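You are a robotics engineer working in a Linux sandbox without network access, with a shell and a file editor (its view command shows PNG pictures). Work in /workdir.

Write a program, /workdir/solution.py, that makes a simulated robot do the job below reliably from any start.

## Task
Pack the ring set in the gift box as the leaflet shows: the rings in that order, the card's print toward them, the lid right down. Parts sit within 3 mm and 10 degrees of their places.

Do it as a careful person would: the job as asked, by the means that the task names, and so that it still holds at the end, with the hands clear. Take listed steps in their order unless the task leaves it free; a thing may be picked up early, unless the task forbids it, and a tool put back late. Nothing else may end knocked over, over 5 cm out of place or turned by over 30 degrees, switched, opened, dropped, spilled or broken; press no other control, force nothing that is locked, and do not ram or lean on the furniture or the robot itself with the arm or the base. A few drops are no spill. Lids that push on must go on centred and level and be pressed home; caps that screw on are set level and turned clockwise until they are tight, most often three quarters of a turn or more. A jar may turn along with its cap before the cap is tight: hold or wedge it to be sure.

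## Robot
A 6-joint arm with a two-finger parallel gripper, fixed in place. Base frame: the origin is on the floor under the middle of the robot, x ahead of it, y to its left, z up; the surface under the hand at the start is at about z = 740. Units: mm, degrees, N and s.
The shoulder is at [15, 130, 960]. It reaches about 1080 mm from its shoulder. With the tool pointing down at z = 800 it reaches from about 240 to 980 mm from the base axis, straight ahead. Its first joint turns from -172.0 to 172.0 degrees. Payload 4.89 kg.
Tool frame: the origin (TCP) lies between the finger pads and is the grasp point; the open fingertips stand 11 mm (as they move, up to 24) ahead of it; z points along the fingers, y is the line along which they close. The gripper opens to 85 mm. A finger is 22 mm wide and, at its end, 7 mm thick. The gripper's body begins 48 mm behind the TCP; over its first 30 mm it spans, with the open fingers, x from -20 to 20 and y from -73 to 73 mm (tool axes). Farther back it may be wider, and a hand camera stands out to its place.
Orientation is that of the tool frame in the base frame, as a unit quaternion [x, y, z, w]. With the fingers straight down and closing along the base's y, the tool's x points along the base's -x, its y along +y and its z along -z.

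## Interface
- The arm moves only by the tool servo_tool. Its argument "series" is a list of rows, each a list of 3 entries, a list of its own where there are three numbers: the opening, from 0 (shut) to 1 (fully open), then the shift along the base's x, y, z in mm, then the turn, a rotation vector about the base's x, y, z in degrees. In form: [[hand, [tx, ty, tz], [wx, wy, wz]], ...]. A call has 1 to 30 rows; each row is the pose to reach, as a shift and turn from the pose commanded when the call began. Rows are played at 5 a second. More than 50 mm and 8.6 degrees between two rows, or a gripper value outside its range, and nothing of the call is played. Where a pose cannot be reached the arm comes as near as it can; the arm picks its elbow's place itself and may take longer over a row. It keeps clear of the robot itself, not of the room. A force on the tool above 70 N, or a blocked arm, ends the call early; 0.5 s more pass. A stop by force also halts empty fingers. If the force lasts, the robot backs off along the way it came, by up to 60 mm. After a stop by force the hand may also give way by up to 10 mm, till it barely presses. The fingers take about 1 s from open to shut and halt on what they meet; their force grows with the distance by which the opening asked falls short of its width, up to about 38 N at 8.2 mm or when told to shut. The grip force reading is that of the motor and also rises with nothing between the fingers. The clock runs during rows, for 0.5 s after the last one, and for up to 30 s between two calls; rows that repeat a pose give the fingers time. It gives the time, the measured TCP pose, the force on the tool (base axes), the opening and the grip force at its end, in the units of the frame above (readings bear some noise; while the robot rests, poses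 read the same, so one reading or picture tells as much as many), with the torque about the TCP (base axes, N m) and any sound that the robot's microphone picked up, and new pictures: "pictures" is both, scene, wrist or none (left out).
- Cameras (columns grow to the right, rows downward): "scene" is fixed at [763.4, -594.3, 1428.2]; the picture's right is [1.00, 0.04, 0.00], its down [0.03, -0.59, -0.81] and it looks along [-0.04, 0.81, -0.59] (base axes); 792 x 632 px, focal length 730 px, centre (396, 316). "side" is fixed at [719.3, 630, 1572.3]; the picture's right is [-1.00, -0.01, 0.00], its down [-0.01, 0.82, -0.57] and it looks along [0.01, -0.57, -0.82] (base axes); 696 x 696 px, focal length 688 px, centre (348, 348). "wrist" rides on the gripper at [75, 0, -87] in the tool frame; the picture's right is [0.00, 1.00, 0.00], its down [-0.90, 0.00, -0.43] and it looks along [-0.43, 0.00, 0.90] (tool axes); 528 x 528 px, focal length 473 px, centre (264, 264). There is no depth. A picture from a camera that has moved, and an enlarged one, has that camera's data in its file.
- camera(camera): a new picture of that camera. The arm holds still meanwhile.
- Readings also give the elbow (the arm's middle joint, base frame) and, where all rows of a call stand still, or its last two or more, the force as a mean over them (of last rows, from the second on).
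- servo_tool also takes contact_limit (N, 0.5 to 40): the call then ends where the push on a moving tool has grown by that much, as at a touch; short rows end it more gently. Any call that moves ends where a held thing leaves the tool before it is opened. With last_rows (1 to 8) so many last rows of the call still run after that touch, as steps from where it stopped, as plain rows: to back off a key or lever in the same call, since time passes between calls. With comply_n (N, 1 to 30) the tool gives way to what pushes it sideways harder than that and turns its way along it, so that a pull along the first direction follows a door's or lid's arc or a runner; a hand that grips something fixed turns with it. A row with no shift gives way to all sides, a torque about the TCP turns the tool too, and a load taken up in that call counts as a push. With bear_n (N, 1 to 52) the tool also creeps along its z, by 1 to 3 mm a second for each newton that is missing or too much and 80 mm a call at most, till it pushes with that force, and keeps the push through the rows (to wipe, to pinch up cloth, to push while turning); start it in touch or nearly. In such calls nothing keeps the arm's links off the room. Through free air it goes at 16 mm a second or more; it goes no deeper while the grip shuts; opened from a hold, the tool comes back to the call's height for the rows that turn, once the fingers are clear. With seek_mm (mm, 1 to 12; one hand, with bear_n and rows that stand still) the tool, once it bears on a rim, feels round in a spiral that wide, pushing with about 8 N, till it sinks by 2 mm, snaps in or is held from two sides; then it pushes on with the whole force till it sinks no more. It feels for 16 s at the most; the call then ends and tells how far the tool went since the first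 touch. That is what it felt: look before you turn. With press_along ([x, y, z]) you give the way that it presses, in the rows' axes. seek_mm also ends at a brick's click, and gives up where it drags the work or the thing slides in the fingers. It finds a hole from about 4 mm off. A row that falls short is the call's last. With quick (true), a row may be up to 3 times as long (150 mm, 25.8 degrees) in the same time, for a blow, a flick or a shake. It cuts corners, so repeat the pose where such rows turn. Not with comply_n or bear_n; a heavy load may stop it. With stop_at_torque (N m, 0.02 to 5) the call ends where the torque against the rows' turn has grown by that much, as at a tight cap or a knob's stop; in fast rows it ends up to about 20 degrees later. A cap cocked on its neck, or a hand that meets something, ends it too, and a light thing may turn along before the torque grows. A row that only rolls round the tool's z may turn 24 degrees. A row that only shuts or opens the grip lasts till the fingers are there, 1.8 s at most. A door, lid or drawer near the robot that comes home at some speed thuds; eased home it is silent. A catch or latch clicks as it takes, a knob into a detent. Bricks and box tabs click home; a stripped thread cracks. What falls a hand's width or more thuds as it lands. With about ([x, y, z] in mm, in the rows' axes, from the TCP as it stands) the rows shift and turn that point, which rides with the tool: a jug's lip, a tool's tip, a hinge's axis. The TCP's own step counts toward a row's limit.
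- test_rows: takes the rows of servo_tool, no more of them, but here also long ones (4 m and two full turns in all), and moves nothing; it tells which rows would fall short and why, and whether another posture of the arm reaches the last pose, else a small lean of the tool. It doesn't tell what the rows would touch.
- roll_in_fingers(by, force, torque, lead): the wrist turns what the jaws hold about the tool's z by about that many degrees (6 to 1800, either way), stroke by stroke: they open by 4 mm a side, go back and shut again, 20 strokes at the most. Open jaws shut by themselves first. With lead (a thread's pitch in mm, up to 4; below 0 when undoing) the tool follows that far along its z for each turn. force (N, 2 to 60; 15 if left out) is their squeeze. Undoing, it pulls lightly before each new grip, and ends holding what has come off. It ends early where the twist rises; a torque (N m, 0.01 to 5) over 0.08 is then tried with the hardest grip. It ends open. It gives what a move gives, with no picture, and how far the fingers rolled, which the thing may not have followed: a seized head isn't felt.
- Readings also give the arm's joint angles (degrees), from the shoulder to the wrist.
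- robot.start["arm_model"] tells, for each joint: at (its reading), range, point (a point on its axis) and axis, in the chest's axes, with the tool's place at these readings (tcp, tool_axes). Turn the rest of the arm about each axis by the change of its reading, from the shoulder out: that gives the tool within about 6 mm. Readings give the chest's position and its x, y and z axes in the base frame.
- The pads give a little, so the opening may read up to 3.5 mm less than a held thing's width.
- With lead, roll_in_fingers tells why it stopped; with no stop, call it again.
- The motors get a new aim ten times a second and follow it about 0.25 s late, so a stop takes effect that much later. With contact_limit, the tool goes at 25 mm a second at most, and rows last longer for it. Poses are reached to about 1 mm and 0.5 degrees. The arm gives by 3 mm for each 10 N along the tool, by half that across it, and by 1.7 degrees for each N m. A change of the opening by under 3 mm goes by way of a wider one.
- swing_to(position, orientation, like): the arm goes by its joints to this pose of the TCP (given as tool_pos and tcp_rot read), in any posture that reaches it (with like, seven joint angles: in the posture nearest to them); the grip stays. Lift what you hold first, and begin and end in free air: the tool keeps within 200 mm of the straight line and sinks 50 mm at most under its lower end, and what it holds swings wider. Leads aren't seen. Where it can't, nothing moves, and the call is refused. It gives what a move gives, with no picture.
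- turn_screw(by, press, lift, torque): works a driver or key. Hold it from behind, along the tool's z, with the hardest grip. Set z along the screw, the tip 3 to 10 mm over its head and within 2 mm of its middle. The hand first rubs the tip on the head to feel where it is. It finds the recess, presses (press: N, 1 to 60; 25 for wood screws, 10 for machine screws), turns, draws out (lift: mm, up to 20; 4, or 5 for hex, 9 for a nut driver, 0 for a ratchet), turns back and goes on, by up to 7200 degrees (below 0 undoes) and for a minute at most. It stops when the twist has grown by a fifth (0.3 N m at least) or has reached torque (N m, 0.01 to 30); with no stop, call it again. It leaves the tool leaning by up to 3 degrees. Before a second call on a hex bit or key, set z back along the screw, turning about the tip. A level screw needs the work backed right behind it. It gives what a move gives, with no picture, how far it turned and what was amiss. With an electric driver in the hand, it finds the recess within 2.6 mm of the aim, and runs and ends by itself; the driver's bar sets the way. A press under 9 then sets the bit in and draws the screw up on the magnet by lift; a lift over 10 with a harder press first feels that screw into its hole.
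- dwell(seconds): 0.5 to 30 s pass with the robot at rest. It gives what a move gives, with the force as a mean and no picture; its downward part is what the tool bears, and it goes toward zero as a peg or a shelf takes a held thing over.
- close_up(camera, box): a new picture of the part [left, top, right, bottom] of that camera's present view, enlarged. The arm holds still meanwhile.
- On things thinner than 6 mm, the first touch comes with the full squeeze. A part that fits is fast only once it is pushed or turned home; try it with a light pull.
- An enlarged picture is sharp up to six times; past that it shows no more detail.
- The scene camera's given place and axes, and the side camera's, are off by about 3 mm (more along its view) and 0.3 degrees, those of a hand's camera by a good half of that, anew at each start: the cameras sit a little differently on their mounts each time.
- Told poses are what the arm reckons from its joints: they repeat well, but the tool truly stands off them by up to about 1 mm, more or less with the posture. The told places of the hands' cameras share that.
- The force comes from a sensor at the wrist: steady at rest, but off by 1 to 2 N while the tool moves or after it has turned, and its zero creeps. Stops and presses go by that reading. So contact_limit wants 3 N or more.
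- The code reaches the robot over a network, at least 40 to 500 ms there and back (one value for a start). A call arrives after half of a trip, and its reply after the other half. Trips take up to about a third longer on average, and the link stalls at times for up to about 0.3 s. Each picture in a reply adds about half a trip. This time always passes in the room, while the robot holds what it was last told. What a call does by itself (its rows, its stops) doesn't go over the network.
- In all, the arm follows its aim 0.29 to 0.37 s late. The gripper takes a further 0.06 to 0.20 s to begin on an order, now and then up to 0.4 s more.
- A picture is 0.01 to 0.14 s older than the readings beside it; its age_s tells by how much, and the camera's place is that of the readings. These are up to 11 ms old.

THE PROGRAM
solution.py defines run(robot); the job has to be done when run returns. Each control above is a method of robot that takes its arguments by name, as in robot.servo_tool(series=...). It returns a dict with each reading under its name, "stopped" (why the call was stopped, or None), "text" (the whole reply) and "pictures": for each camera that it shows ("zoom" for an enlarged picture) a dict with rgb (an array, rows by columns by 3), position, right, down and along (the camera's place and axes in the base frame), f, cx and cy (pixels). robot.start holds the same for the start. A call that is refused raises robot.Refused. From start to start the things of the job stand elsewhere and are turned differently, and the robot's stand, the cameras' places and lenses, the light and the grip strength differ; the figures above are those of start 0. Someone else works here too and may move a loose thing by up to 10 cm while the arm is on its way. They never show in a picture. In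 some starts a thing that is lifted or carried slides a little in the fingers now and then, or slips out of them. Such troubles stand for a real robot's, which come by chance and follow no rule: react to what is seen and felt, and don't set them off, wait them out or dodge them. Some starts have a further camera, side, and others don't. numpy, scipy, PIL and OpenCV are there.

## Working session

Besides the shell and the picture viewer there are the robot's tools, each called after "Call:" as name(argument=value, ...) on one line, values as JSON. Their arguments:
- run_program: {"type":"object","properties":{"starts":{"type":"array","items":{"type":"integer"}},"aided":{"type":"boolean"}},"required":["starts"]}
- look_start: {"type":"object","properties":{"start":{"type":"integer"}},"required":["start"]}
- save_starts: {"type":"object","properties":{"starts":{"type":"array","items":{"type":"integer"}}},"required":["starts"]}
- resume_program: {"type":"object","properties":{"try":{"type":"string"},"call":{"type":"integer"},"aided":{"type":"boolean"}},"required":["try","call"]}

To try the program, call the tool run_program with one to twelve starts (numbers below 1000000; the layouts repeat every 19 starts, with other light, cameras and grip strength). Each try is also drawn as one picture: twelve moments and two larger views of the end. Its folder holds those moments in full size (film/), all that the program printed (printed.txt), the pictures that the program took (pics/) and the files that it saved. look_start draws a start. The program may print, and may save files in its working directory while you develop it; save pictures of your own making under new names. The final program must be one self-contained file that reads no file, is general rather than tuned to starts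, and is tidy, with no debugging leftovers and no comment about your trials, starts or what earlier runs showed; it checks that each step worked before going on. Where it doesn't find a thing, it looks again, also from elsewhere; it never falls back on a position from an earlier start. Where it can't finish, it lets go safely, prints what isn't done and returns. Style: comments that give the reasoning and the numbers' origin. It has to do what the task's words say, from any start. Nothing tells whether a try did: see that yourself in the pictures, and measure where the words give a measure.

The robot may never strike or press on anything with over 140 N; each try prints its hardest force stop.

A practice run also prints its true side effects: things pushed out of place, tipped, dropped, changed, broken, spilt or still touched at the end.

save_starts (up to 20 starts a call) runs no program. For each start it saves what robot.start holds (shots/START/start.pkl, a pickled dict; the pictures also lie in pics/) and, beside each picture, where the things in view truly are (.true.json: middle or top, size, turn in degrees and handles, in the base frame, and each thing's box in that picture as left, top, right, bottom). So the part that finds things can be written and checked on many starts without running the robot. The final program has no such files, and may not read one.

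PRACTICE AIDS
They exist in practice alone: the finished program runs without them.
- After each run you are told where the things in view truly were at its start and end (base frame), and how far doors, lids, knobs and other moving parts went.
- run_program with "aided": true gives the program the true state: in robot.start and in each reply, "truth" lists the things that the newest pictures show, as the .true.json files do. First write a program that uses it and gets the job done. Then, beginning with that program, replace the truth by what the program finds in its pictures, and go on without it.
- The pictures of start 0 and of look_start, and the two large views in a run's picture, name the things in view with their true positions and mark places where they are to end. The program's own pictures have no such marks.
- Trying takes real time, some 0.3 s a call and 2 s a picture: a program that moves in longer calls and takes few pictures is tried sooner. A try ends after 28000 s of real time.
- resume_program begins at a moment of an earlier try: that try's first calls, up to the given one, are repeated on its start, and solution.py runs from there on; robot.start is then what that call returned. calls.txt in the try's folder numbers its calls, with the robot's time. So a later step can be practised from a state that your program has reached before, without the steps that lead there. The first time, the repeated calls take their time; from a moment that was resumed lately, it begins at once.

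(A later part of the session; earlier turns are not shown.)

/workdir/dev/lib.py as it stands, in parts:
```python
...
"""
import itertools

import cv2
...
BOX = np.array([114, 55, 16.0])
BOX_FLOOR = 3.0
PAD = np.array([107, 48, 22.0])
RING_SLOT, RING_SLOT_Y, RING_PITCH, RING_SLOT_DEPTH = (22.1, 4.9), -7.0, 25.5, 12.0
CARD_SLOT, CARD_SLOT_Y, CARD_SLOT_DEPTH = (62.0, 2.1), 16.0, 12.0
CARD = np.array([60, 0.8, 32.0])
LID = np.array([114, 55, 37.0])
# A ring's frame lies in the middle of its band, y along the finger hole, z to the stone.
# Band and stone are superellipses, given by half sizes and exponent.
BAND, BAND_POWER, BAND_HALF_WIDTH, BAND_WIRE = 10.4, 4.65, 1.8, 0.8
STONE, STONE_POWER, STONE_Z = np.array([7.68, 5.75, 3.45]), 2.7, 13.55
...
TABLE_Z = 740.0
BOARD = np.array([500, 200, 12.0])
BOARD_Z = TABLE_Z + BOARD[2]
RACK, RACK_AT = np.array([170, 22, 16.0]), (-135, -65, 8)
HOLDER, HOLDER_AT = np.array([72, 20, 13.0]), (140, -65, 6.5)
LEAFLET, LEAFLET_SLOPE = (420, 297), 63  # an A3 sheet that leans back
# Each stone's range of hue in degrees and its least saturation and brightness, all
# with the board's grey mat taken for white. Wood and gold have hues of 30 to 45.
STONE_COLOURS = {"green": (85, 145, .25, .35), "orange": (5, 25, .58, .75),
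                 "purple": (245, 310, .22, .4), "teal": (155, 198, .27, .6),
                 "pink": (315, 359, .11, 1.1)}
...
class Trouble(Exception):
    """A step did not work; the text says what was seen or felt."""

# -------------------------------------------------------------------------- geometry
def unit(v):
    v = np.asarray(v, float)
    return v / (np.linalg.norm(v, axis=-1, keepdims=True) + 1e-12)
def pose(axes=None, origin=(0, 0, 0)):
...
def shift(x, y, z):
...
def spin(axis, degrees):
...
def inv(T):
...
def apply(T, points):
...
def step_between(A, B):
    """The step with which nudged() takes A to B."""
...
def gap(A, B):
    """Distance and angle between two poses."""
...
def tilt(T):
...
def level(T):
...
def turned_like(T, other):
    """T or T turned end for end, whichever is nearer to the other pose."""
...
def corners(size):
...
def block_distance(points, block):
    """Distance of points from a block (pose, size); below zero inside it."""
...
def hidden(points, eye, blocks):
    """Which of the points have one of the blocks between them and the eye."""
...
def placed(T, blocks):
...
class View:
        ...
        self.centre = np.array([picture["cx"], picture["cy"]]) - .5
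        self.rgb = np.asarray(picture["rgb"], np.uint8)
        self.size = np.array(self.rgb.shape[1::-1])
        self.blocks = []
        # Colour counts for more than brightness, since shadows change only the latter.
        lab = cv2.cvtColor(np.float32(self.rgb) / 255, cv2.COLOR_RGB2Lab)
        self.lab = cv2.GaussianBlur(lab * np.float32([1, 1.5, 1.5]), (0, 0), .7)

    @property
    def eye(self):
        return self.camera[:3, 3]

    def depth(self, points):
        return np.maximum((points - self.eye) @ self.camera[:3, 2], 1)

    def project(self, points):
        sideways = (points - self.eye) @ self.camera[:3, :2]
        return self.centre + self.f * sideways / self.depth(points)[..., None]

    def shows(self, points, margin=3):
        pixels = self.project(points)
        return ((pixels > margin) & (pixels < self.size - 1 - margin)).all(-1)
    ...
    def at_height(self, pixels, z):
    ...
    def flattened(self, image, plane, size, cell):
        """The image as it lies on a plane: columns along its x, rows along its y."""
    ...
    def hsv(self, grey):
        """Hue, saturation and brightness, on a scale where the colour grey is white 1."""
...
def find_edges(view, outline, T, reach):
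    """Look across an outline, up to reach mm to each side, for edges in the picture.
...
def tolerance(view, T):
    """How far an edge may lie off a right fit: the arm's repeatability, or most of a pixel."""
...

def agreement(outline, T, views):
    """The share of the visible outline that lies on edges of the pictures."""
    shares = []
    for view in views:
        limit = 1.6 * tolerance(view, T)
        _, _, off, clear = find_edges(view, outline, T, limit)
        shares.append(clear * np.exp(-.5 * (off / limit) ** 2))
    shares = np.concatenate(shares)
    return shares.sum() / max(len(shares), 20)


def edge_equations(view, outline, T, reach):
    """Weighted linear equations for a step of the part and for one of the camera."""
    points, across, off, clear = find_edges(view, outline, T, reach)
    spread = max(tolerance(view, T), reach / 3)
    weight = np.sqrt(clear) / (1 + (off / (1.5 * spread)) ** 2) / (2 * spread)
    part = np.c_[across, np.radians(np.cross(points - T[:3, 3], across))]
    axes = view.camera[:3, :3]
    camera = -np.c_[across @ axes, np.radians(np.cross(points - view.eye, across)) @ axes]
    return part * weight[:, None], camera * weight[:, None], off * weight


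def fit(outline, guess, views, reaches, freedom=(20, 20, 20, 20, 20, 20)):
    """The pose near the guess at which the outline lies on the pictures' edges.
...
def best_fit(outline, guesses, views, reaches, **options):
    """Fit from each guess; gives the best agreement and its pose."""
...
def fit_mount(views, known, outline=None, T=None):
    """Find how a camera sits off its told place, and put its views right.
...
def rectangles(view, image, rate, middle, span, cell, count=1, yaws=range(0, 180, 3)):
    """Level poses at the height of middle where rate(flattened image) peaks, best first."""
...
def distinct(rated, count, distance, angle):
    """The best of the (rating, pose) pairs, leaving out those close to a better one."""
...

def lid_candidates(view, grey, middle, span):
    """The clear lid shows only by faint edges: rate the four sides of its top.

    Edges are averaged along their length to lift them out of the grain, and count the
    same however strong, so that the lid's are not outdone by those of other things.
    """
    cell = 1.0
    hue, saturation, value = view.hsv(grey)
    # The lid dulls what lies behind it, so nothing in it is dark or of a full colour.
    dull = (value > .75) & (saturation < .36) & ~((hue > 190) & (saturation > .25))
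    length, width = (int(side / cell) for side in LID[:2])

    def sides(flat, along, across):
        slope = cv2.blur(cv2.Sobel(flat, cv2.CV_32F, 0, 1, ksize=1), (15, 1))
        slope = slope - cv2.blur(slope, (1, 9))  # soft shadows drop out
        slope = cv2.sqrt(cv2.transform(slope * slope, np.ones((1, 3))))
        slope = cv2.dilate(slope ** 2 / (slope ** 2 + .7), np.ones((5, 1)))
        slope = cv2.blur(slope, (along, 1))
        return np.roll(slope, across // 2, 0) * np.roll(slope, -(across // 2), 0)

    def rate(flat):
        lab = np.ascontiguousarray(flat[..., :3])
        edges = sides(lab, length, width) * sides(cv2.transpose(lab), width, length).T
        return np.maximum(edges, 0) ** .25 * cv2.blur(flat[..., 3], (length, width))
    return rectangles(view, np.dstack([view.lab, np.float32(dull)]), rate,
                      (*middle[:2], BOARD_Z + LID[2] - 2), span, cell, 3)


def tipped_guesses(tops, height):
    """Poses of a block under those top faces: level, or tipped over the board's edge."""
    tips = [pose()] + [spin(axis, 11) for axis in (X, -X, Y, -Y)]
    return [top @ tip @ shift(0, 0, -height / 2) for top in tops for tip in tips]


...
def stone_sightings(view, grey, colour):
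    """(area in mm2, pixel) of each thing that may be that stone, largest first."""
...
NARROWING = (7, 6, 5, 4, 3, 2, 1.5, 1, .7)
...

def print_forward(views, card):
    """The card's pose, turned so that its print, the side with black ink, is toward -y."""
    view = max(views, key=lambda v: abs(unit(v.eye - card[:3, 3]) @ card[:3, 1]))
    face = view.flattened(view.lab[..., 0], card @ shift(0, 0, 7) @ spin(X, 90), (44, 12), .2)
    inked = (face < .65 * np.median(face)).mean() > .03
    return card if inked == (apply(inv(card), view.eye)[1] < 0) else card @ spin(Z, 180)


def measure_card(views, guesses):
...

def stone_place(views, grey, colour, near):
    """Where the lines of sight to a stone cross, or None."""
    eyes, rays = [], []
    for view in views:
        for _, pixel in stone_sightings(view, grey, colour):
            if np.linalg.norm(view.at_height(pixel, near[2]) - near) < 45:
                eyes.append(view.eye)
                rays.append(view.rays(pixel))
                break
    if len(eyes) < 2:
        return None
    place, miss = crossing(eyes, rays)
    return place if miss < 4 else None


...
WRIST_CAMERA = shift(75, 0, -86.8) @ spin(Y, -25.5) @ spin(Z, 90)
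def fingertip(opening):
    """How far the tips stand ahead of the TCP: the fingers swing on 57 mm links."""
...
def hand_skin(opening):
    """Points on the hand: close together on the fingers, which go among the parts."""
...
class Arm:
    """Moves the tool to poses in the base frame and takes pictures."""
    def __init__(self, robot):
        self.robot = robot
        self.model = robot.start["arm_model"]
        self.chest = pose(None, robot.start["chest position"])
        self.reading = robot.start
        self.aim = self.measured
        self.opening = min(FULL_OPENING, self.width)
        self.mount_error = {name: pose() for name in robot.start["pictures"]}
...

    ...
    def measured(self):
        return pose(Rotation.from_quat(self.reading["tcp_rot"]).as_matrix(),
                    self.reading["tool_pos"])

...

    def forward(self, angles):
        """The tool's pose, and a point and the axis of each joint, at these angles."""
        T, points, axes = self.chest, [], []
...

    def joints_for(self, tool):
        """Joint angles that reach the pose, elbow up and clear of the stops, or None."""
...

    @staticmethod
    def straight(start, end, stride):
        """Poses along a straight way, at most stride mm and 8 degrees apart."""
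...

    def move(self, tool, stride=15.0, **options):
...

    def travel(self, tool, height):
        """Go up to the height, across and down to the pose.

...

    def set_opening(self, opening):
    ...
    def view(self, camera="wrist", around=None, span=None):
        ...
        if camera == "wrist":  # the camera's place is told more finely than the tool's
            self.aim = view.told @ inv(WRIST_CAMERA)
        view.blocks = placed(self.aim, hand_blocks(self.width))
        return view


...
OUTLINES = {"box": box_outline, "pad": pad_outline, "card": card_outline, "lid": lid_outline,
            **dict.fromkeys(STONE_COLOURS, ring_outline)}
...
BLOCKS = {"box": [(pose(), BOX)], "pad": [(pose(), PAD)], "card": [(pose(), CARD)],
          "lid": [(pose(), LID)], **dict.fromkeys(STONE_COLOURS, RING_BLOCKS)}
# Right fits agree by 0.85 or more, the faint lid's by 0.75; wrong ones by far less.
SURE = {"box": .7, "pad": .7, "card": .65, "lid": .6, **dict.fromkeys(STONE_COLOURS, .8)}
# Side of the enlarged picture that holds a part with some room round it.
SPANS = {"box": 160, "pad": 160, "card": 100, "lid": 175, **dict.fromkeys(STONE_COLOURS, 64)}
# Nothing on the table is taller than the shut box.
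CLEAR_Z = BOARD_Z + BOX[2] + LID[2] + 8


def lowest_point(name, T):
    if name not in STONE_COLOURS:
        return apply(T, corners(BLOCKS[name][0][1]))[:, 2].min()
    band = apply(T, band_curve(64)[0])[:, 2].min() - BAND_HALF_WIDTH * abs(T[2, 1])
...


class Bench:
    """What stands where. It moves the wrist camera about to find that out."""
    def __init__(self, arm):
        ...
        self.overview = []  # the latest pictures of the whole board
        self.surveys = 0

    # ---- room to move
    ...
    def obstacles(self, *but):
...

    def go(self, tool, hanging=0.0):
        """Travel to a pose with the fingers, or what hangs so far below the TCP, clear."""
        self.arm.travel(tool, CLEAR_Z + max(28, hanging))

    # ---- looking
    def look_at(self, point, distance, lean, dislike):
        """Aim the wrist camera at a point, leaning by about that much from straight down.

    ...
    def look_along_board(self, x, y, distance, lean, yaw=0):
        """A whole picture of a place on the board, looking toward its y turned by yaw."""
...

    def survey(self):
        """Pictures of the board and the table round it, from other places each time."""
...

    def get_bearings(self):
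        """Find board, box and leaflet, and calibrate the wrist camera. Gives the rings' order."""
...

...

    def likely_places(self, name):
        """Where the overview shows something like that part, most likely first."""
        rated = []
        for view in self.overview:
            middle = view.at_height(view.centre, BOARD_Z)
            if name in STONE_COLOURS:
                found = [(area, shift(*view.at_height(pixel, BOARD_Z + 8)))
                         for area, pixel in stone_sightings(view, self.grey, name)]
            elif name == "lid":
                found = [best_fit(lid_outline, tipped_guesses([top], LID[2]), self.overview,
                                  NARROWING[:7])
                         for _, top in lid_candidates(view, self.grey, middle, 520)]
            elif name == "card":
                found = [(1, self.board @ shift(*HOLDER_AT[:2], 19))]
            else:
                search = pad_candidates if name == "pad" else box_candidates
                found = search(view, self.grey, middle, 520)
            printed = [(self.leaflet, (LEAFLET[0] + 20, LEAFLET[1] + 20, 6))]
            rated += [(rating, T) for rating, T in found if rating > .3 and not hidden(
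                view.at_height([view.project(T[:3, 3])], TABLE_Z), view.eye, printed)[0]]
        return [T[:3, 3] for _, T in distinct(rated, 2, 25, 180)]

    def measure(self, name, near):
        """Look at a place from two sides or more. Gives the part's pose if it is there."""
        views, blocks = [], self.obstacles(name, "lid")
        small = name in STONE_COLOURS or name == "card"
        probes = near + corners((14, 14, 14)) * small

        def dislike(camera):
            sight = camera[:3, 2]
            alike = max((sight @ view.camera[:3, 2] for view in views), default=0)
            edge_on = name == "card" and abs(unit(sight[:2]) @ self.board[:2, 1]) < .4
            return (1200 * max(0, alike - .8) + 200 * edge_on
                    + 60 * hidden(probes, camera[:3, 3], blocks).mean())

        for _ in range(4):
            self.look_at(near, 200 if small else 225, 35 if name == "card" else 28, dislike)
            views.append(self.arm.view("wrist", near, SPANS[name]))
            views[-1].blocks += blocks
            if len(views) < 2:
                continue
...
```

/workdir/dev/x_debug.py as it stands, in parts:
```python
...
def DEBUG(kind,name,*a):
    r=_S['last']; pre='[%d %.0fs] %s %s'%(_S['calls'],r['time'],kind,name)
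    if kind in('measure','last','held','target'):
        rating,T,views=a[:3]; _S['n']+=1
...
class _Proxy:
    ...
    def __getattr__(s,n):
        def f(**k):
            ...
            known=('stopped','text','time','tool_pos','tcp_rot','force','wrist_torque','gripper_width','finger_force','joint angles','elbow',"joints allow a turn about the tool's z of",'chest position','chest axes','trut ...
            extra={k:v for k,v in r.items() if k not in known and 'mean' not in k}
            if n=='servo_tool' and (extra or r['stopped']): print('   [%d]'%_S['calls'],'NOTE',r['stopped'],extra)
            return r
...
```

View /tmp/m.png

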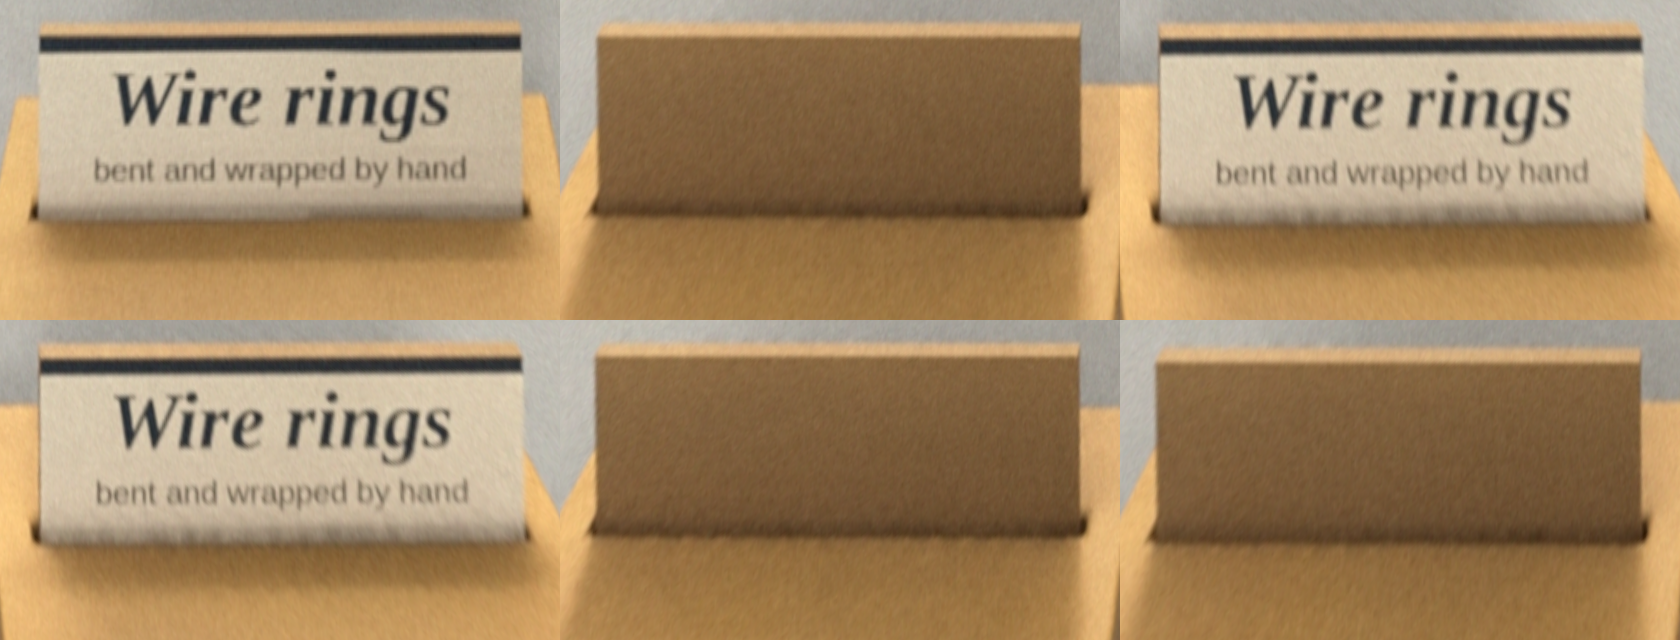

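```bash
cd /workdir/dev; git init -q . 2>/dev/null; git add -A src *.py >/dev/null 2>&1; git -c user.name=a -c user.email=a@b commit -qm a 2>/dev/null
cat > ed.py <<'EOF'
def sub(f,a,b,n=1):
    p='/workdir/dev/'+(f if f.startswith('x_') else 'src/'+[x for x in __import__('os').listdir('/workdir/dev/src') if x.startswith(f)][0])
    s=open(p).read(); assert s.count(a)==n,(f,s.count(a),a[:70]); open(p,'w').write(s.replace(a,b))
def between(f,a,z,b):
    p='/workdir/dev/src/'+[x for x in __import__('os').listdir('/workdir/dev/src') if x.startswith(f)][0]
    s=open(p).read(); assert s.count(a)==1,(f,s.count(a),a[:70]); i=s.index(a); j=s.index(z,i+1) if z else len(s); open(p,'w').write(s[:i]+b+s[j:])
EOF
cat > build.py <<'EOF'
import sys,glob,re
# usage: build.py [extra files...]  -> solution.py ; always also lib.py (sources only)
src=''.join(open(f).read() for f in sorted(glob.glob('/workdir/dev/src/*.py'))).rstrip()+'\n'
clean=re.sub(r'(?m)^ *DEBUG\(.*\n','',src)
open('/workdir/dev/lib.py','w').write(clean)
out=(src if 'x_debug.py' in sys.argv else clean)+''.join('\n\n'+open('/workdir/dev/'+f).read() for f in sys.argv[1:])
compile(out,'solution.py','exec')
open('/workdir/solution.py','w').write(out)
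EOF
cat > e1.py <<'EOF'
from ed import *
sub('10','BOX_FLOOR = 3.0','BOX_FLOOR = 4.0')
sub('10','-7.0, 25.5, 12.0','-7.0, 25.5, 11.0')
sub('10','[60, 0.8, 32.0]','[60, 1.1, 32.0]')
sub('10','(140, -65, 6.5)\n','(140, -65, 6.5)\nHOLDER_SLOT_DEPTH = 10.0\n')
between('20','def agreement(','def edge_equations','''def agreement(outline, T, views, slack=False):
    """The share of the visible outline that lies on edges of the pictures.

    With slack it may shift in each picture by the 1 mm that the arm's postures differ.
    """
    shares = []
    for view in views:
        seen = fit(outline, T, [view], (1, .7), (.3, .3, .3, .01, .01, .01)) if slack else T
        limit = 1.6 * tolerance(view, seen)
        _, _, off, clear = find_edges(view, outline, seen, limit)
        shares.append(clear * np.exp(-.5 * (off / limit) ** 2))
    shares = np.concatenate(shares)
    return shares.sum() / max(len(shares), 20)


''')
between('30','def lid_candidates(','def tipped_guesses','''def frames(view, inside, size, middle, span):
    """Rectangles of that size, filled by a mask, that show an edge along all four sides.

    Edges are averaged along their length to lift them out of the grain, and count the
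    same however strong, so that faint ones are not outdone by those of other things.
    """
    length, width = (int(side) for side in size[:2])

    def sides(flat, along, across):
        slope = cv2.blur(cv2.Sobel(flat, cv2.CV_32F, 0, 1, ksize=1), (15, 1))
        slope = slope - cv2.blur(slope, (1, 9))  # soft shadows drop out
        slope = cv2.sqrt(cv2.transform(slope * slope, np.ones((1, 3))))
        slope = cv2.dilate(slope ** 2 / (slope ** 2 + .7), np.ones((5, 1)))
        slope = cv2.blur(slope, (along, 1))
        return np.roll(slope, across // 2, 0) * np.roll(slope, -(across // 2), 0)

    def rate(flat):
        lab = np.ascontiguousarray(flat[..., :3])
        edges = sides(lab, length, width) * sides(cv2.transpose(lab), width, length).T
        return np.maximum(edges, 0) ** .25 * cv2.blur(flat[..., 3], (length, width))
    return rectangles(view, np.dstack([view.lab, np.float32(inside)]), rate, middle, span, 1.0, 3)


def lid_candidates(view, grey, middle, span):
    """The clear lid dulls what lies behind it: nothing in it is dark or of a full colour."""
    hue, saturation, value = view.hsv(grey)
    dull = (value > .75) & (saturation < .36) & ~((hue > 190) & (saturation > .25))
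    return frames(view, dull, LID, (*middle[:2], BOARD_Z + LID[2] - 2), span)


def card_candidates(view, grey, middle, span):
    """A card that has fallen flat: cream on one side and brown on the other."""
    hue, saturation, _ = view.hsv(grey)
    warm = (hue > 15) & (hue < 65) & (saturation > .06)
    return frames(view, warm, CARD[::2], (*middle[:2], BOARD_Z - 4), span)


''')
between('30','def print_forward(','def stone_place','''def measure_card(views, grey, near):
    tops = [top for view in views for top in card_candidates(view, grey, near, 140)]
    guesses = tipped_guesses([T for _, T in distinct(tops, 4, 3, 4)], CARD[1])
    return best_fit(card_outline, [T @ spin(X, 90) for T in guesses], views, NARROWING)


def by_its_print(views, card):
    """The card's pose, turned so that the print is toward -y and the bold line on top."""
    sides = []
    for T in (card, card @ spin(Z, 180)):
        view = min(views, key=lambda v: unit(v.eye - T[:3, 3]) @ T[:3, 1])
        face = view.flattened(view.lab[..., 0], T @ spin(X, 90), (46, 24), .2)
        ink = face < .6 * cv2.dilate(face, np.ones((1, 15)))
        facing = unit(view.eye - T[:3, 3]) @ T[:3, 1] < -.2
        # A side that no picture shows may bear the print; a side seen blank does not.
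        share = ink.mean() if facing else .015
        sides.append((share, T if ink[60:].sum() >= ink[:60].sum() * facing else T @ spin(Y, 180)))
    return max(sides, key=lambda side: side[0])[1]


''')
sub('40','''        self.reading = robot.start
''','''        self.reading = robot.start
        self.bias = np.zeros(3)  # from the tool's told place to where its camera's puts it
''')
sub('40','''self.reading["tool_pos"])''','''self.reading["tool_pos"] + self.bias)''')
sub('40','''            self.aim = view.told @ inv(WRIST_CAMERA)
''','''            self.aim = view.told @ inv(WRIST_CAMERA)
            self.bias = self.aim[:3, 3] - self.reading["tool_pos"]
''')
between('40','''    @property
    def force''','    def forward','')
between('50','# Right fits agree','def lowest_point','''# Right fits agree by 0.85 or more, the faint lid's by 0.75; wrong ones by far less.
SURE = {"box": .7, "pad": .7, "card": .75, "lid": .6, **dict.fromkeys(STONE_COLOURS, .8)}
# Side of the enlarged picture that holds a part with some room round it.
SPANS = {"box": 160, "pad": 160, "card": 100, "lid": 175, **dict.fromkeys(STONE_COLOURS, 64)}
SEARCHES = {"box": box_candidates, "pad": pad_candidates, "card": card_candidates,
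            "lid": lid_candidates}
MEASURES = {"box": measure_box, "pad": measure_pad, "card": measure_card, "lid": measure_lid,
            **{colour: functools.partial(measure_ring, colour=colour) for colour in STONE_COLOURS}}


''')
sub('10','import itertools\n','import functools\nimport itertools\n')
between('50','    def go(self','    # ---- looking','''    def go(self, tool, hanging=0.0):
        """Travel to a pose with the fingers, or what hangs so far below the TCP, clear."""
        tops = [apply(T, corners(size))[:, 2].max() for name, part in self.things.items()
                for T, size in placed(part, BLOCKS[name])]
        self.arm.travel(tool, max([BOARD_Z + LID[2]] + tops) + 10 + max(28, hanging))

''')
sub('50','''    @staticmethod
    def room''','''    @property
    def card_in_holder(self):
        return self.board @ shift(*HOLDER_AT[:2], HOLDER[2] - HOLDER_SLOT_DEPTH + CARD[2] / 2)

    @staticmethod
    def room''')
sub('50','''        self.surveys = 0
''','')
between('50','    def survey(','    def get_bearings','''    def survey(self, round_=0):
        """Pictures of the board and the table round it; later rounds look from elsewhere."""
        y, lean, yaw = ((-25, 5, 0), (-90, 20, -90), (-70, 20, 90), (50, 15, 0))[round_]
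        self.overview = [self.look_along_board(x, y, 390, lean, yaw) for x in (-240, -30, 200)]

''')
between('50','    def likely_places',None,'''    def likely_places(self, name):
        """Where the overview shows something like that part, most likely first."""
        rated, printed = [], [(self.leaflet, (LEAFLET[0] + 20, LEAFLET[1] + 20, 6))]
        for view in self.overview:
            if name in STONE_COLOURS:
                found = [(area, shift(*view.at_height(pixel, BOARD_Z + 8)))
                         for area, pixel in stone_sightings(view, self.grey, name)]
            else:
                found = SEARCHES[name](view, self.grey, view.at_height(view.centre, BOARD_Z), 520)
            if name == "lid":  # other things show four edges too, but not the lid's body
                found = [best_fit(lid_outline, tipped_guesses([top], LID[2]), self.overview,
                                  NARROWING[:7]) for _, top in found]
            for rating, T in found:
                below = view.at_height([view.project(T[:3, 3])], TABLE_Z)
                if rating > .3 and not hidden(below, view.eye, printed)[0]:
                    rated.append((rating, T))
        return [T[:3, 3] for _, T in distinct(rated, 2, 25, 180)]

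    def measure(self, name, near, expected=None):
        """Look at a place from two sides or more. Tells whether the part is there."""
        views, blocks, outline = [], self.obstacles(name, "lid"), OUTLINES[name]
        small = name in STONE_COLOURS or name == "card"
        probes = near + corners((14, 14, 14)) * small

        def dislike(camera):
            sight = camera[:3, 2]
            alike = max((sight @ view.camera[:3, 2] for view in views), default=0)
            cost = 1200 * max(0, alike - .8) + 60 * hidden(probes, camera[:3, 3], blocks).mean()
            if name == "card" and expected is not None:  # see its two faces in turn
                cost += 200 * ((-1) ** len(views) * sight @ expected[:3, 1] < .25)
            return cost

        for count in range(1, 5):
            self.look_at(near, 200 if small else 225, 35 if name == "card" else 28, dislike)
            views.append(self.arm.view("wrist", near, SPANS[name]))
            views[-1].blocks += blocks
            if count < 2:
                continue
            rating, enough = 0, SURE[name] - .05 * (count - 2)
            if expected is not None:
                T = fit(outline, expected, views, NARROWING[4:] + (.5,), (1, 1, 1, 3, 3, 3))
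                rating = agreement(outline, T, views, slack=True)
                DEBUG("expect", name, rating, T, views, expected)
            if rating < enough:
                _, found = MEASURES[name](views, self.grey, near)
                if found is not None and agreement(outline, found, views, slack=True) > rating:
                    rating, T = agreement(outline, found, views, slack=True), found
                DEBUG("measure", name, rating, found, views)
            if rating > enough:
                self.things[name] = by_its_print(views, T) if name == "card" else T
                return True
            if rating < .35:
                break
        return False

    def locate(self, name):
        """Measure a part: where it was, or else wherever an overview shows it."""
        was = self.things.pop(name, self.card_in_holder if name == "card" else None)
        if was is not None and self.measure(name, apply(was, Z * 4), was):
            return
        for round_ in range(4):
            if round_ or not self.overview:
                self.survey(round_)
            if any(self.measure(name, near) for near in self.likely_places(name)):
                return
        raise Trouble(f"the {title(name)} is not to be seen")

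    def still_there(self, name):
        T = self.things[name]
        for view in self.overview:
            if name in STONE_COLOURS:
                stone = apply(T, Z * STONE_Z)
                if any(np.linalg.norm(view.at_height(pixel, stone[2]) - stone) < 7
                       for _, pixel in stone_sightings(view, self.grey, name)):
                    return True
            elif view.shows(T[:3, 3], 40):
                view = copy.copy(view)
                view.blocks = view.blocks + self.obstacles(name, "lid")
                if agreement(OUTLINES[name], T, [view], slack=True) > SURE[name] - .2:
                    return True
        return False

    def take_stock(self, names):
        """Look over the table, and measure each thing that is not where it was last seen."""
        self.survey()
        for name in [name for name in names if name not in self.things or not self.still_there(name)]:
            DEBUG("stock", name)
            with contextlib.suppress(Trouble):  # it is looked for again when its turn comes
                self.locate(name)


''')
sub('10','import functools\n','import contextlib\nimport copy\nimport functools\n')
sub('10','''

# -------------------------------------------------------------------------- geometry''','''

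def title(name):
    return f"{name} ring" if name in STONE_COLOURS else name


# -------------------------------------------------------------------------- geometry''')
EOF
python3 e1.py
cat > src/60_job.py <<'EOF'
# ----------------------------------------------------------------------------- grips
class Grip:
    """A way to hold a part: the tool's pose in the part's frame, and how it rates.

    The pads close along `closing` on `point`, which lies `depth` behind the fingertips
    and `aside` off the fingers' middle. They come and go `spare` wider than the part.
    """

    def __init__(self, point, closing, approach, width, depth, aside, spare, cost):
        axes = np.stack([np.cross(closing, approach), closing, approach], 1)
        self.tool = pose(axes, point) @ shift(-aside, 0, depth - fingertip(width))
        self.width, self.spare, self.cost = width, spare, cost


def leaning(axis, degrees):
    """The way from above, turned about an axis."""
    return apply(spin(axis, degrees), -Z)


def top_grips(size, depth, spares, offsets):
    """Grips from above across a block's width; those that lean are for a long reach."""
    leans = (0, 10, -10, 20, -20, 32, -32)
    for way, lean, x, spare in itertools.product((1, -1), leans, offsets, spares):
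        # The tips' lower corner is what goes `depth` below the top.
        point = [x, 0, size[2] / 2 - depth + 11 * abs(np.sin(np.radians(lean)))]
        yield Grip(point, way * Y, leaning(Y, lean), size[1], 0, 0, spare,
                   abs(lean) + abs(x) + 10 * (spare < spares[0]))


def stone_grips():
    """Across the stone: the only grip that leaves room for the rings in the next slots."""
    for way, lean, aside, spare in itertools.product(
            (1, -1), range(-45, 46, 15), (0, 4, -4, 7, -7), (9, 4)):
        yield Grip(Z * STONE_Z, way * Y, leaning(Y, lean), 11, 5, aside, spare,
                   abs(lean) / 2 + 2 * abs(aside) + 8 * (spare < 9))


def band_grips():
    """Across the band, or from band to stone, from any side: for rings that lie."""
    # A slanting finger gets down to a lying band only with the corner of its tip.
    holds = [(edge, side * (11 - edge)) for edge in (5, 3.5, 2.6, 2.1, 1.7) for side in (1, -1)]
    for way, lean, (depth, aside), spare in itertools.product(
            (1, -1), range(0, 360, 10), holds + [(5, 0), (2.5, 0)], (9, 4)):
        yield Grip(Z * 2, way * X, leaning(X, lean), 2 * BAND, depth, aside, spare,
                   30 / depth + abs(aside) / 2 + 8 * (spare < 9))
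    # A lying ring rests on band and stone, and so slopes by 9 degrees.
    for way, side, lean, aside, spare in itertools.product(
            (1, -1), (Y, -Y), (-9, 0, 9), (0, 4, -4, 7, -7), (9, 4)):
        yield Grip(Z * 3.3, way * leaning(X, lean), apply(spin(X, lean), side), 27.4, 3, aside,
                   spare, 30 + abs(aside) + 8 * (spare < 9))


def final_grips(name):
    """The grips with which a part can go into its place."""
    if name == "pad":  # 10 mm of it stand above the box's rim
        return list(top_grips(PAD, 8, (16, 7), (0, 12, -12, 25, -25)))
    if name == "lid":
        return list(top_grips(LID, 20, (16, 7), (0, 12, -12, 25, -25)))
    if name == "card":  # held high, so that the fingers' backs stay above the stones
        return list(top_grips(CARD, 9, (7, 4), (0,)))
    return list(stone_grips())


def all_grips(name):
    return final_grips(name) + (list(band_grips()) if name in STONE_COLOURS else [])


def backed_off(tool, distance):
    """The pose that much higher, moved so that the pads slide along what they held."""
    closing = tool[:3, 1]
    return shift(*distance * unit(Z - closing * closing[2])) @ tool


def slant_cost(tool):
    return (180 - tilt(tool)) ** 2 / 100


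@functools.lru_cache(maxsize=None)
def swept_skin(width, spare):
    return np.r_[hand_skin(width + spare), hand_skin(width)]


def tightness(tool, grip, floors, blocks):
    """A cost for the hand's lack of room at a pose; infinite if it has none."""
    skin = swept_skin(grip.width, grip.spare)
    points = apply(tool, skin)
    if Bench.room(points, floors) < .6:
        return np.inf
    # Parts of the hand far from the tips are known less well, and swing wider.
    doubt = np.clip(-skin[:, 2] / 15, 0, 6)
    room = min((block_distance(points, block) - doubt).min() for block in blocks)
    return np.inf if room < .4 else 30 / min(room, 5) - 6


def plan(bench, name, grips, goals):
    """The best (grip, goal) with room for the hand at both ends, or None."""
    part, blocks = bench.things[name], bench.obstacles(name)
    # The arm's idea of height drifts by up to 1 mm over the table. The part rests on
    # board or table, so it shows their height right here.
    low = lowest_point(name, part) - bench.board[2, 3]
    rise = min((low, low + BOARD[2]), key=abs)
    floors = bench.floors(rise if abs(rise) < 2 else 0)
    least, best = np.inf, None
    ranked = sorted(((grip.cost + slant_cost(part @ grip.tool)
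                      + min(slant_cost(goal @ grip.tool) for goal in goals), grip)
                     for grip in grips), key=lambda option: option[0])
    for cost, grip in ranked:
        if cost > min(least, 130):
            break
        tool = part @ grip.tool
        cost += tightness(tool, grip, floors, blocks)
        if cost >= least or None in (bench.effort(tool), bench.effort(backed_off(tool, 35))):
            continue
        cost += bench.effort(tool) / 60
        angles = bench.arm.joints_for(tool)
        for goal in goals:
            effort = bench.effort(goal @ grip.tool, angles)
            if effort is not None and cost + effort / 20 < least:
                total = cost + effort / 20 + tightness(goal @ grip.tool, grip, bench.floors(), blocks)
                if total < least:
                    least, best = total, (grip, goal)
    DEBUG("plan", name, (least, best), part)
    return best


def free_spot(bench, name):
    """The place on the board, near its middle, with the most room round the part."""
    spots = np.array([(x, y, 5) for x in range(-180, 190, 10) for y in range(-60, 60, 10)])
    half = X * (0 if name in STONE_COLOURS else (LID[0] - LID[1]) / 2)
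    room = np.min([block_distance(apply(bench.board, spots + end * half), block)
                   for block in bench.obstacles(name) for end in (-1, 0, 1)], 0)
    x, y, _ = spots[np.argmax(np.minimum(room, 60) - np.abs(spots[:, 0]) / 12)]
    return bench.board @ shift(x, y, 0)


def plan_aside(bench, name, grips):
    """Stand a part on a free spot, or the card in its holder.

    What cannot be turned that far with one grip is turned halfway, for the next go.
    """
    if name == "card":
        spots = [bench.card_in_holder @ shift(0, 0, -CARD[2] / 2) @ spin(Z, yaw) for yaw in (0, 180)]
        halfway = [spin(Y, 90), spin(Y, -90)]
    elif name in STONE_COLOURS:
        spots = [free_spot(bench, name) @ spin(Z, yaw) for yaw in range(0, 360, 30)]
        halfway = [spin(X, 81), spin(X, -81)]
    else:
        spots, halfway = [free_spot(bench, name) @ spin(Z, yaw) for yaw in (0, 180)], []
    for attitudes in filter(None, ([pose()], halfway)):
        found = plan(bench, name, grips, [spot @ shift(0, 0, -lowest_point(name, turn)) @ turn
                                          for spot in spots for turn in attitudes])
        if found:
            return found
    return None


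# --------------------------------------------------------------------------- the job
class Packer:
    """Picks the parts up and puts them in their places."""

    def __init__(self, robot):
        self.arm = Arm(robot)
        self.bench = Bench(self.arm)
        self.order = []               # the rings from left to right
        self.packed = []              # the parts seen to be in their places
        self.held = self.grip = None  # the name of the part in the fingers, and its Grip

    def homes(self, name):
        """Where a part belongs; rings and lid may go in either way round."""
        things = self.bench.things
        if name == "pad":
            box = turned_like(things["box"], self.bench.board)
            return [box @ shift(0, 0, BOX_FLOOR + (PAD[2] - BOX[2]) / 2)]
        seat = level(things["pad"] @ shift(0, 0, PAD[2] / 2)) @ shift(0, 0, -DEPTHS[name])
        if name == "card":
            return [seat @ shift(0, CARD_SLOT_Y, CARD[2] / 2)]
        if name == "lid":
            home = seat @ shift(0, 0, LID[2] / 2)
        else:
            home = seat @ shift((self.order.index(name) - 1.5) * RING_PITCH, RING_SLOT_Y, BAND)
        return [home, home @ spin(Z, 180)]

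    def is_home(self, name):
        """Well within the task's 3 mm and 10 degrees; pad and lid must lie quite flat."""
        distance, angle = (1.6, 2) if name in ("pad", "lid") else (2.5, 8)
        gaps = (gap(self.bench.things[name], home) for home in self.homes(name))
        DEBUG("home", name, min((step_between(pose(), inv(home) @ self.bench.things[name]) for home in self.homes(name)), key=np.linalg.norm))
        return any(d < distance and a < angle for d, a in gaps)

    # ---- handling
    def holding(self):
        """The pads give a little, so a held part reads too narrow, by 3.5 mm at most."""
        width = self.grip.width
        return max(width - 3.5, width / 3) < self.arm.width < width + 3

    def check_hold(self):
        if not self.holding():
            raise Trouble(f"the {title(self.held)} is not in the fingers")

    def pick(self, name, grip):
        arm, bench = self.arm, self.bench
        part = bench.things[name]
        arm.set_opening(grip.width + grip.spare)
        bench.go(backed_off(part @ grip.tool, 30))
        # A last look: the part may have been moved, and this posture has its own error.
        view = arm.view("wrist", part[:3, 3], SPANS[name])
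        view.blocks += bench.obstacles(name, "lid")
        rating, part = best_fit(OUTLINES[name], [part], [view], (2, 1.5, 1, .7, .5),
                                freedom=(.3, .3, .15, .05, .05, .1))
        DEBUG("last", name, rating, part, [view], bench.things[name])
        if rating < SURE[name] - .25:
            raise Trouble(f"the {title(name)} is no longer where it was")
        for height, stride in ((6, 5), (0, 2)):
            if arm.move(backed_off(part @ grip.tool, height), stride, contact_limit=6):
                raise Trouble(f"the fingers met something on the way to the {title(name)}")
        arm.set_opening(grip.width - 6)  # squeezes with about 25 N
        self.held, self.grip = name, grip
        del bench.things[name]
        DEBUG("gripped", name)
        self.check_hold()
        arm.move(backed_off(arm.aim, 20), 4)
        self.check_hold()

    def sight_target(self, target, held):
        """Look at what the held part goes into or over, with every camera.

        Gives the shift from the target's noted pose to its pose as seen from here, and the
        fixed cameras' pictures, set right on it. So the arm's and cameras' errors drop out.
        """
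        arm, bench, name = self.arm, self.bench, self.held
        noted, outline = bench.things[target], OUTLINES[target]
        in_front = bench.obstacles(target, "lid") + placed(held, BLOCKS[name]) * (name != "lid")
        view = arm.view("wrist", noted[:3, 3], 130)
        view.blocks += in_front
        rating, seen = best_fit(outline, [noted], [view], (1.5, 1, .7, .5),
                                freedom=(.3, .3, .05, .01, .01, .1))
        DEBUG("target", target, rating, seen, [view], noted)
        drift, views = seen @ inv(noted) if rating > .55 else pose(), []
        for camera in arm.fixed_cameras:
            view = arm.view(camera, noted[:3, 3] + 20 * Z, max(130, SPANS[name]))
            hand, view.blocks = view.blocks, view.blocks + in_front
            error, _ = fit_mount([view], [(view, OUTLINES[known], drift @ bench.things[known])
                                          for known in {"box", target}])
            DEBUG("fixed", camera, agreement(outline, drift @ noted, [view]), error)
            if agreement(outline, drift @ noted, [view]) > .6:
                arm.mount_error[camera] = error
                view.blocks = hand + bench.obstacles("lid")
                views.append(view)
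        if rating < .55 and not views:
            raise Trouble(f"the {target} is no longer where it was")
        return drift, views

    def sight_held(self, goal, target=None):
        """Measure how the part sits in the fingers; gives the goal as now seen.

        The wrist camera sees a ring or the card only edge-on; over the box the fixed
        cameras add the view from the side.
        """
        arm, name, outline = self.arm, self.held, OUTLINES[self.held]
        views = [arm.view("wrist", (arm.aim @ inv(self.grip.tool))[:3, 3], SPANS[name])]
        guess = arm.aim @ inv(self.grip.tool)
        if target:
            drift, more = self.sight_target(target, guess)
            goal, views = drift @ goal, views + more
        rating, part = best_fit(outline, [guess], views, (2, 1.5, 1, .7, .5),
                                freedom=(.7, .7, .7, 3, 3, 1.5))
        if rating < SURE[name]:
            # Between the pads it can slide, and swing about the line along which they close.
            pivot = arm.aim @ shift(0, 0, fingertip(self.grip.width) - 4)
            guesses = [pivot @ shift(x, 0, z) @ spin(Y, swing) @ inv(pivot) @ guess
                       for x in (-4, 0, 4) for z in (-4, 0, 4) for swing in (-25, -12, 0, 12, 25)]
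            other = best_fit(outline, guesses, views, NARROWING[4:], freedom=(2, 2, 2, 8, 8, 4))
            if other[0] > rating + .05:
                rating, part = other
        DEBUG("held", name, rating, part, views, guess)
        if rating < SURE[name] / 2:
            raise Trouble(f"the {title(name)} does not show in the fingers")
        self.grip.tool = inv(part) @ arm.aim
        return goal

    def carry(self, goal, above):
        tool = shift(0, 0, above) @ goal @ self.grip.tool
        hanging = max(T[2, 3] - lowest_point(self.held, T @ inv(self.grip.tool))
                      for T in (self.arm.aim, tool))
        self.bench.go(tool, hanging)
        self.check_hold()

    def lower(self, goal, depth):
        """Bring the part down by feel, into an opening that deep. Tells whether it went in."""
        arm, tool = self.arm, goal @ self.grip.tool
        arm.settle(shift(0, 0, depth + 2.5) @ tool)
        # The arm gives by 1.2 mm before the touch is felt, hence the aim below the seat.
        arm.move(shift(0, 0, -2.5) @ tool, 1, contact_limit=4)
        short = arm.measured[2, 3] - tool[2, 3]
        DEBUG("lowered", self.held, step_between(tool, arm.measured))
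        if 1.5 < short < depth - 3:  # it has entered but rubs
            arm.move(shift(0, 0, -3) @ tool, 1, contact_limit=10)
            DEBUG("pushed", self.held, step_between(tool, arm.measured))
        arm.move(arm.measured)  # take the load off, or the hand springs down as it opens
        return short < depth - 3

    def let_go(self):
        arm, name = self.arm, self.held
        self.bench.things[name] = arm.aim @ inv(self.grip.tool)
        self.held = None
        arm.set_opening(self.grip.width + self.grip.spare)
        arm.move(backed_off(arm.aim, 30), 6)

    def insert(self, goal, depth, target=None):
        """Put the held part into an opening, trying a little to each side if it lands on the rim."""
        # The lid has to pass over the card and the rings first.
        above = depth + (CARD[2] - CARD_SLOT_DEPTH + 6 if self.held == "lid" else 10)
        self.carry(goal, above)
        for x, y in ((0, 0), (0, 0), (0, .6), (0, -.6), (.8, 0), (-.8, 0), (0, 1.2), (0, -1.2)):
            seen = self.sight_held(goal, target)
            if gap(shift(0, 0, above) @ seen @ self.grip.tool, self.arm.aim)[1] > 3:
                self.arm.move(shift(0, 0, above) @ seen @ self.grip.tool, 3)  # it had swung
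                seen = self.sight_held(goal, target)
            if self.lower(seen @ shift(x, y, 0), depth):
                self.let_go()
                return
            self.arm.move(shift(0, 0, above) @ seen @ self.grip.tool, 3)
            self.check_hold()
        raise Trouble(f"the {title(self.held)} does not go in")

    def set_down(self, goal):
        if self.held == "card":
            self.insert(goal, HOLDER_SLOT_DEPTH)
        else:
            self.carry(goal, 15)
            self.lower(self.sight_held(goal), 0)
            self.let_go()

    def press_lid(self):
        """Press the lid home in its middle with the shut fingers."""
        arm, top = self.arm, level(self.bench.things["lid"] @ shift(0, 0, LID[2] / 2))
        tool = turned_like(top @ spin(Y, 180), arm.aim) @ shift(0, 0, -fingertip(0))
        arm.move(shift(0, 0, 20) @ tool, 6)
        arm.set_opening(0)
        arm.move(shift(0, 0, 4) @ tool, 5, contact_limit=6)
        arm.move(shift(0, 0, -10) @ tool, 1, contact_limit=15)
        DEBUG("pressed", "lid", step_between(tool, arm.measured))
        arm.move(shift(0, 0, 20) @ tool, 6)

    def empty_hand(self):
        """After a mishap: get clear, and set down what is still in the fingers."""
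        arm, name = self.arm, self.held
        if name and not self.holding():
            self.held = None
            arm.set_opening(arm.width + self.grip.spare)
        arm.move(backed_off(arm.aim, 30), 6)
        if self.held:
            self.bench.things[name] = arm.aim @ inv(self.grip.tool)
            found = plan_aside(self.bench, name, [self.grip])
            del self.bench.things[name]
            if not found:
                raise Trouble(f"there is no room to set the {title(name)} down")
            self.set_down(found[1])

    def move_aside(self, name):
        found = plan_aside(self.bench, name, all_grips(name))
        if found:
            self.pick(name, found[0])
            self.set_down(found[1])
        return bool(found)

    def advance(self, name):
        """Put a part in its place, or else do what makes that possible."""
        things = self.bench.things
        found = plan(self.bench, name, final_grips(name), self.homes(name))
        if found:
            self.pick(name, found[0])
            self.insert(found[1], DEPTHS[name], "box" if name == "pad" else "pad")
            if name == "lid":
                self.press_lid()
        elif not self.move_aside(name):
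            loose = [(gap(things[name], things[other])[0], other) for other in self.steps
                     if other in things and other not in self.packed + [name]]
            if not any(self.move_aside(other) for distance, other in sorted(loose) if distance < 110):
                raise Trouble(f"the fingers have no room at the {title(name)}")

    def pack(self, name):
        """Work on a part until it is seen to be in its place."""
        bench, stale = self.bench, name not in self.packed
        for _ in range(10):
            try:
                if self.held:
                    self.empty_hand()
                if stale:
                    bench.take_stock(["box", "pink"] + self.steps)
                    stale = False
                bench.locate(name)
                if self.is_home(name):
                    return
                self.advance(name)
            except Trouble as trouble:
                print(f"Trying again: {trouble}.")
                stale = True
            bench.overview = []
        raise Trouble(f"the {title(name)} could not be put in its place")

    @property
    def steps(self):
        return ["pad", *self.order, "card", "lid"]

    def run(self):
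        self.order = self.bench.get_bearings()
        print("The leaflet's order:", ", ".join(self.order))
        for name in self.steps:
            if name == "lid":  # what it will cover has to be right first
                for earlier in self.packed:
                    self.pack(earlier)
            self.pack(name)
            self.packed.append(name)
            print(f"The {title(name)} is in its place.")


def run(robot):
    packer = Packer(robot)
    try:
        packer.run()
    except Trouble as trouble:
        missing = [title(name) for name in packer.steps if name not in packer.packed]
        print(f"Giving up: {trouble}. Not packed: {', '.join(missing)}.")
        with contextlib.suppress(Trouble):
            packer.empty_hand()
EOF
cat > e2.py <<'EOF'
from ed import *
sub('10','# A ring\'s frame lies','# A ring\'s frame lies')
sub('50','SEARCHES = {','''# How far each part goes into its opening; the lid goes over the pad, down to the box's rim.
DEPTHS = {"pad": BOX[2] - BOX_FLOOR, "card": CARD_SLOT_DEPTH, "lid": BOX_FLOOR + PAD[2] - BOX[2],
          **dict.fromkeys(STONE_COLOURS, RING_SLOT_DEPTH)}
SEARCHES = {''')
sub('40','''
    @property
    def measured''','''        self.fixed_cameras = [name for name in self.lenses if name != "wrist"]

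    @property
    def measured''')
sub('40','''    def travel(''','''    def settle(self, tool):
        """Come to a pose within 0.25 mm sideways; the joints' friction leaves twice that."""
        for _ in range(5):
            self.move(tool, 5)
            miss = step_between(tool, self.measured)[:3] * [1, 1, 0]
            self.aim = shift(*miss) @ tool
            if np.linalg.norm(miss) < .25:
                break
        DEBUG("settled", _, miss)
        self.aim = tool

    def travel(''')
sub('x_debug.py',"('measure','last','held','target')","('measure','expect','last','held','target')")
sub('x_debug.py',"and 'mean' not in k}","and 'mean' not in k and not k.startswith('stopped')}")
sub('x_debug.py',"'NOTE',r['stopped'],extra","'NOTE',(r['stopped'] or '')[:70],extra")
sub('x_debug.py',"[-900:]","[-1500:]")
EOF
python3 e2.py; python3 build.py x_debug.py
```

```text
(no output)
```

Call:
run_program(starts=[23], aided=true)

```text
start 23: the program ran to its end; ended at 1223 s after 646 calls; force stops 0; side effects: none; picture: runs/010_start23/film.png
truly, at the start (base frame, mm): ring pad middle [448.0, 215.0, 757.0], turned -22.0 degrees; green stone ring middle [687.0, 158.0, 766.0], turned -65.0 degrees; orange stone ring middle [581.0, 204.0, 766.0], turned 149.0 degrees; purple stone ring middle [637.0, 116.0, 766.0], turned -15.0 degrees; teal stone ring middle [549.0, 279.0, 754.0], turned 120.0 degrees; care card middle [786.0, -63.0, 771.0], turned -45.0 degrees; clear lid middle [878.0, -6.0, 770.0], turned -45.0 degrees
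truly, at the end (base frame, mm): ring pad middle [761.0, 110.0, 767.0], turned -45.0 degrees; green stone ring middle [729.0, 133.0, 781.0], turned -45.0 degrees; orange stone ring middle [747.0, 114.0, 781.0], turned 134.0 degrees; purple stone ring middle [765.0, 97.0, 781.0], turned -45.0 degrees; teal stone ring middle [783.0, 78.0, 781.0], turned 135.0 degrees; care card middle [786.0, -63.0, 771.0], turned -45.0 degrees; clear lid middle [878.0, -6.0, 770.0], turned -45.0 degrees; blue gift box middle [761.0, 110.0, 760.0], turned -45.0 degrees; ring packing board middle [733.0, 82.0, 754.0], turned -45.0 degrees; pink stone ring middle [591.0, 132.0, 772.0], turned -45.0 degrees; ring set leaflet middle [945.0, 283.0, 873.0], turned -41.0 degrees
 card #123 0.08/2 at [774.4  84.4 747.5] yaw 130.3 tilt 89.9 TRUE [786.0, -63.0, 771.0] -45.0 0
[577 1100s] measure card #124 0.19/2 at [733.9 100.6 748.4] yaw 136.3 tilt 91.0 TRUE [786.0, -63.0, 771.0] -45.0 0
[588 1123s] measure card #125 0.24/2 at [724.3 135.6 747.2] yaw 128.0 tilt 87.6 TRUE [786.0, -63.0, 771.0] -45.0 0
[592 1129s] measure card #126 0.35/2 at [739.1 118.5 748.2] yaw 130.9 tilt 90.6 TRUE [786.0, -63.0, 771.0] -45.0 0
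[602 1150s] measure card #127 0.40/2 at [766.9 123.3 748.8] yaw 48.1 tilt 94.9 TRUE [786.0, -63.0, 771.0] -45.0 0
[604 1154s] measure card #128 1.00/3 at [765.   89.8 750.5] yaw 135.0 tilt 101.7 TRUE [786.0, -63.0, 771.0] -45.0 0
[604 1154s] home card [  16.41  -28.02  -31.07    0.27  113.59 -139.58] w 85.2 0.0 F [0.7, -0.2, -1.2]
[604 1154s] plan card inf
[604 1154s] plan card inf
[604 1154s] plan card inf
Trying again: the fingers have no room at the card.
[615 1176s] expect card #129 0.90/2 at [765.   89.9 750.3] yaw 135.0 tilt 78.8 TRUE [786.0, -63.0, 771.0] -45.0 0 d [-0.    0.2  -0.12 -0.5   0.04  0.06]
[615 1176s] home card [ 16.41 -27.94 -31.29  78.78  -0.25   0.07] w 84.8 0.0 F [-1.3, 0.7, -0.4]
[615 1176s] plan card inf
[615 1176s] plan card inf
[615 1176s] plan card inf
Trying again: the fingers have no room at the card.
[625 1191s] expect card #130 0.93/2 at [765.   89.8 750.5] yaw -45.0 tilt 78.3 TRUE [786.0, -63.0, 771.0] -45.0 0 d [-0.    0.18  0.12 -0.47 -0.04  0.04]
[625 1191s] home card [ 16.41 -28.02 -31.09  78.31  -0.31   0.07] w 85.2 0.1 F [-1.7, 0.9, 0.2]
[625 1191s] plan card inf
[625 1191s] plan card inf
[625 1191s] plan card inf
Trying again: the fingers have no room at the card.
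[635 1206s] expect card #131 0.95/2 at [765.2  90.1 750. ] yaw -45.0 tilt 79.5 TRUE [786.0, -63.0, 771.0] -45.0 0 d [-0.   -0.45 -0.45  1.2   0.03 -0.05]
[635 1206s] home card [ 16.41 -27.67 -31.63  79.52  -0.25   0.05] w 85.2 0.1 F [-1.4, 0.9, -0.1]
[635 1206s] plan card inf
[635 1206s] plan card inf
[635 1206s] plan card inf
Trying again: the fingers have no room at the card.
[645 1221s] expect card #132 0.91/2 at [765.5  90.2 749.5] yaw -45.1 tilt 80.7 TRUE [786.0, -63.0, 771.0] -45.0 0 d [ 0.09 -0.46 -0.36  1.19 -0.04  0.08]
[645 1221s] home card [ 16.5  -27.4  -32.14  80.71  -0.34   0.09] w 85.2 0.1 F [-1.1, 0.9, 0.1]
[645 1221s] plan card inf
[645 1221s] plan card inf
[645 1221s] plan card inf
Trying again: the fingers have no room at the card.
Giving up: the card could not be put in its place. Not packed: card, lid.
```

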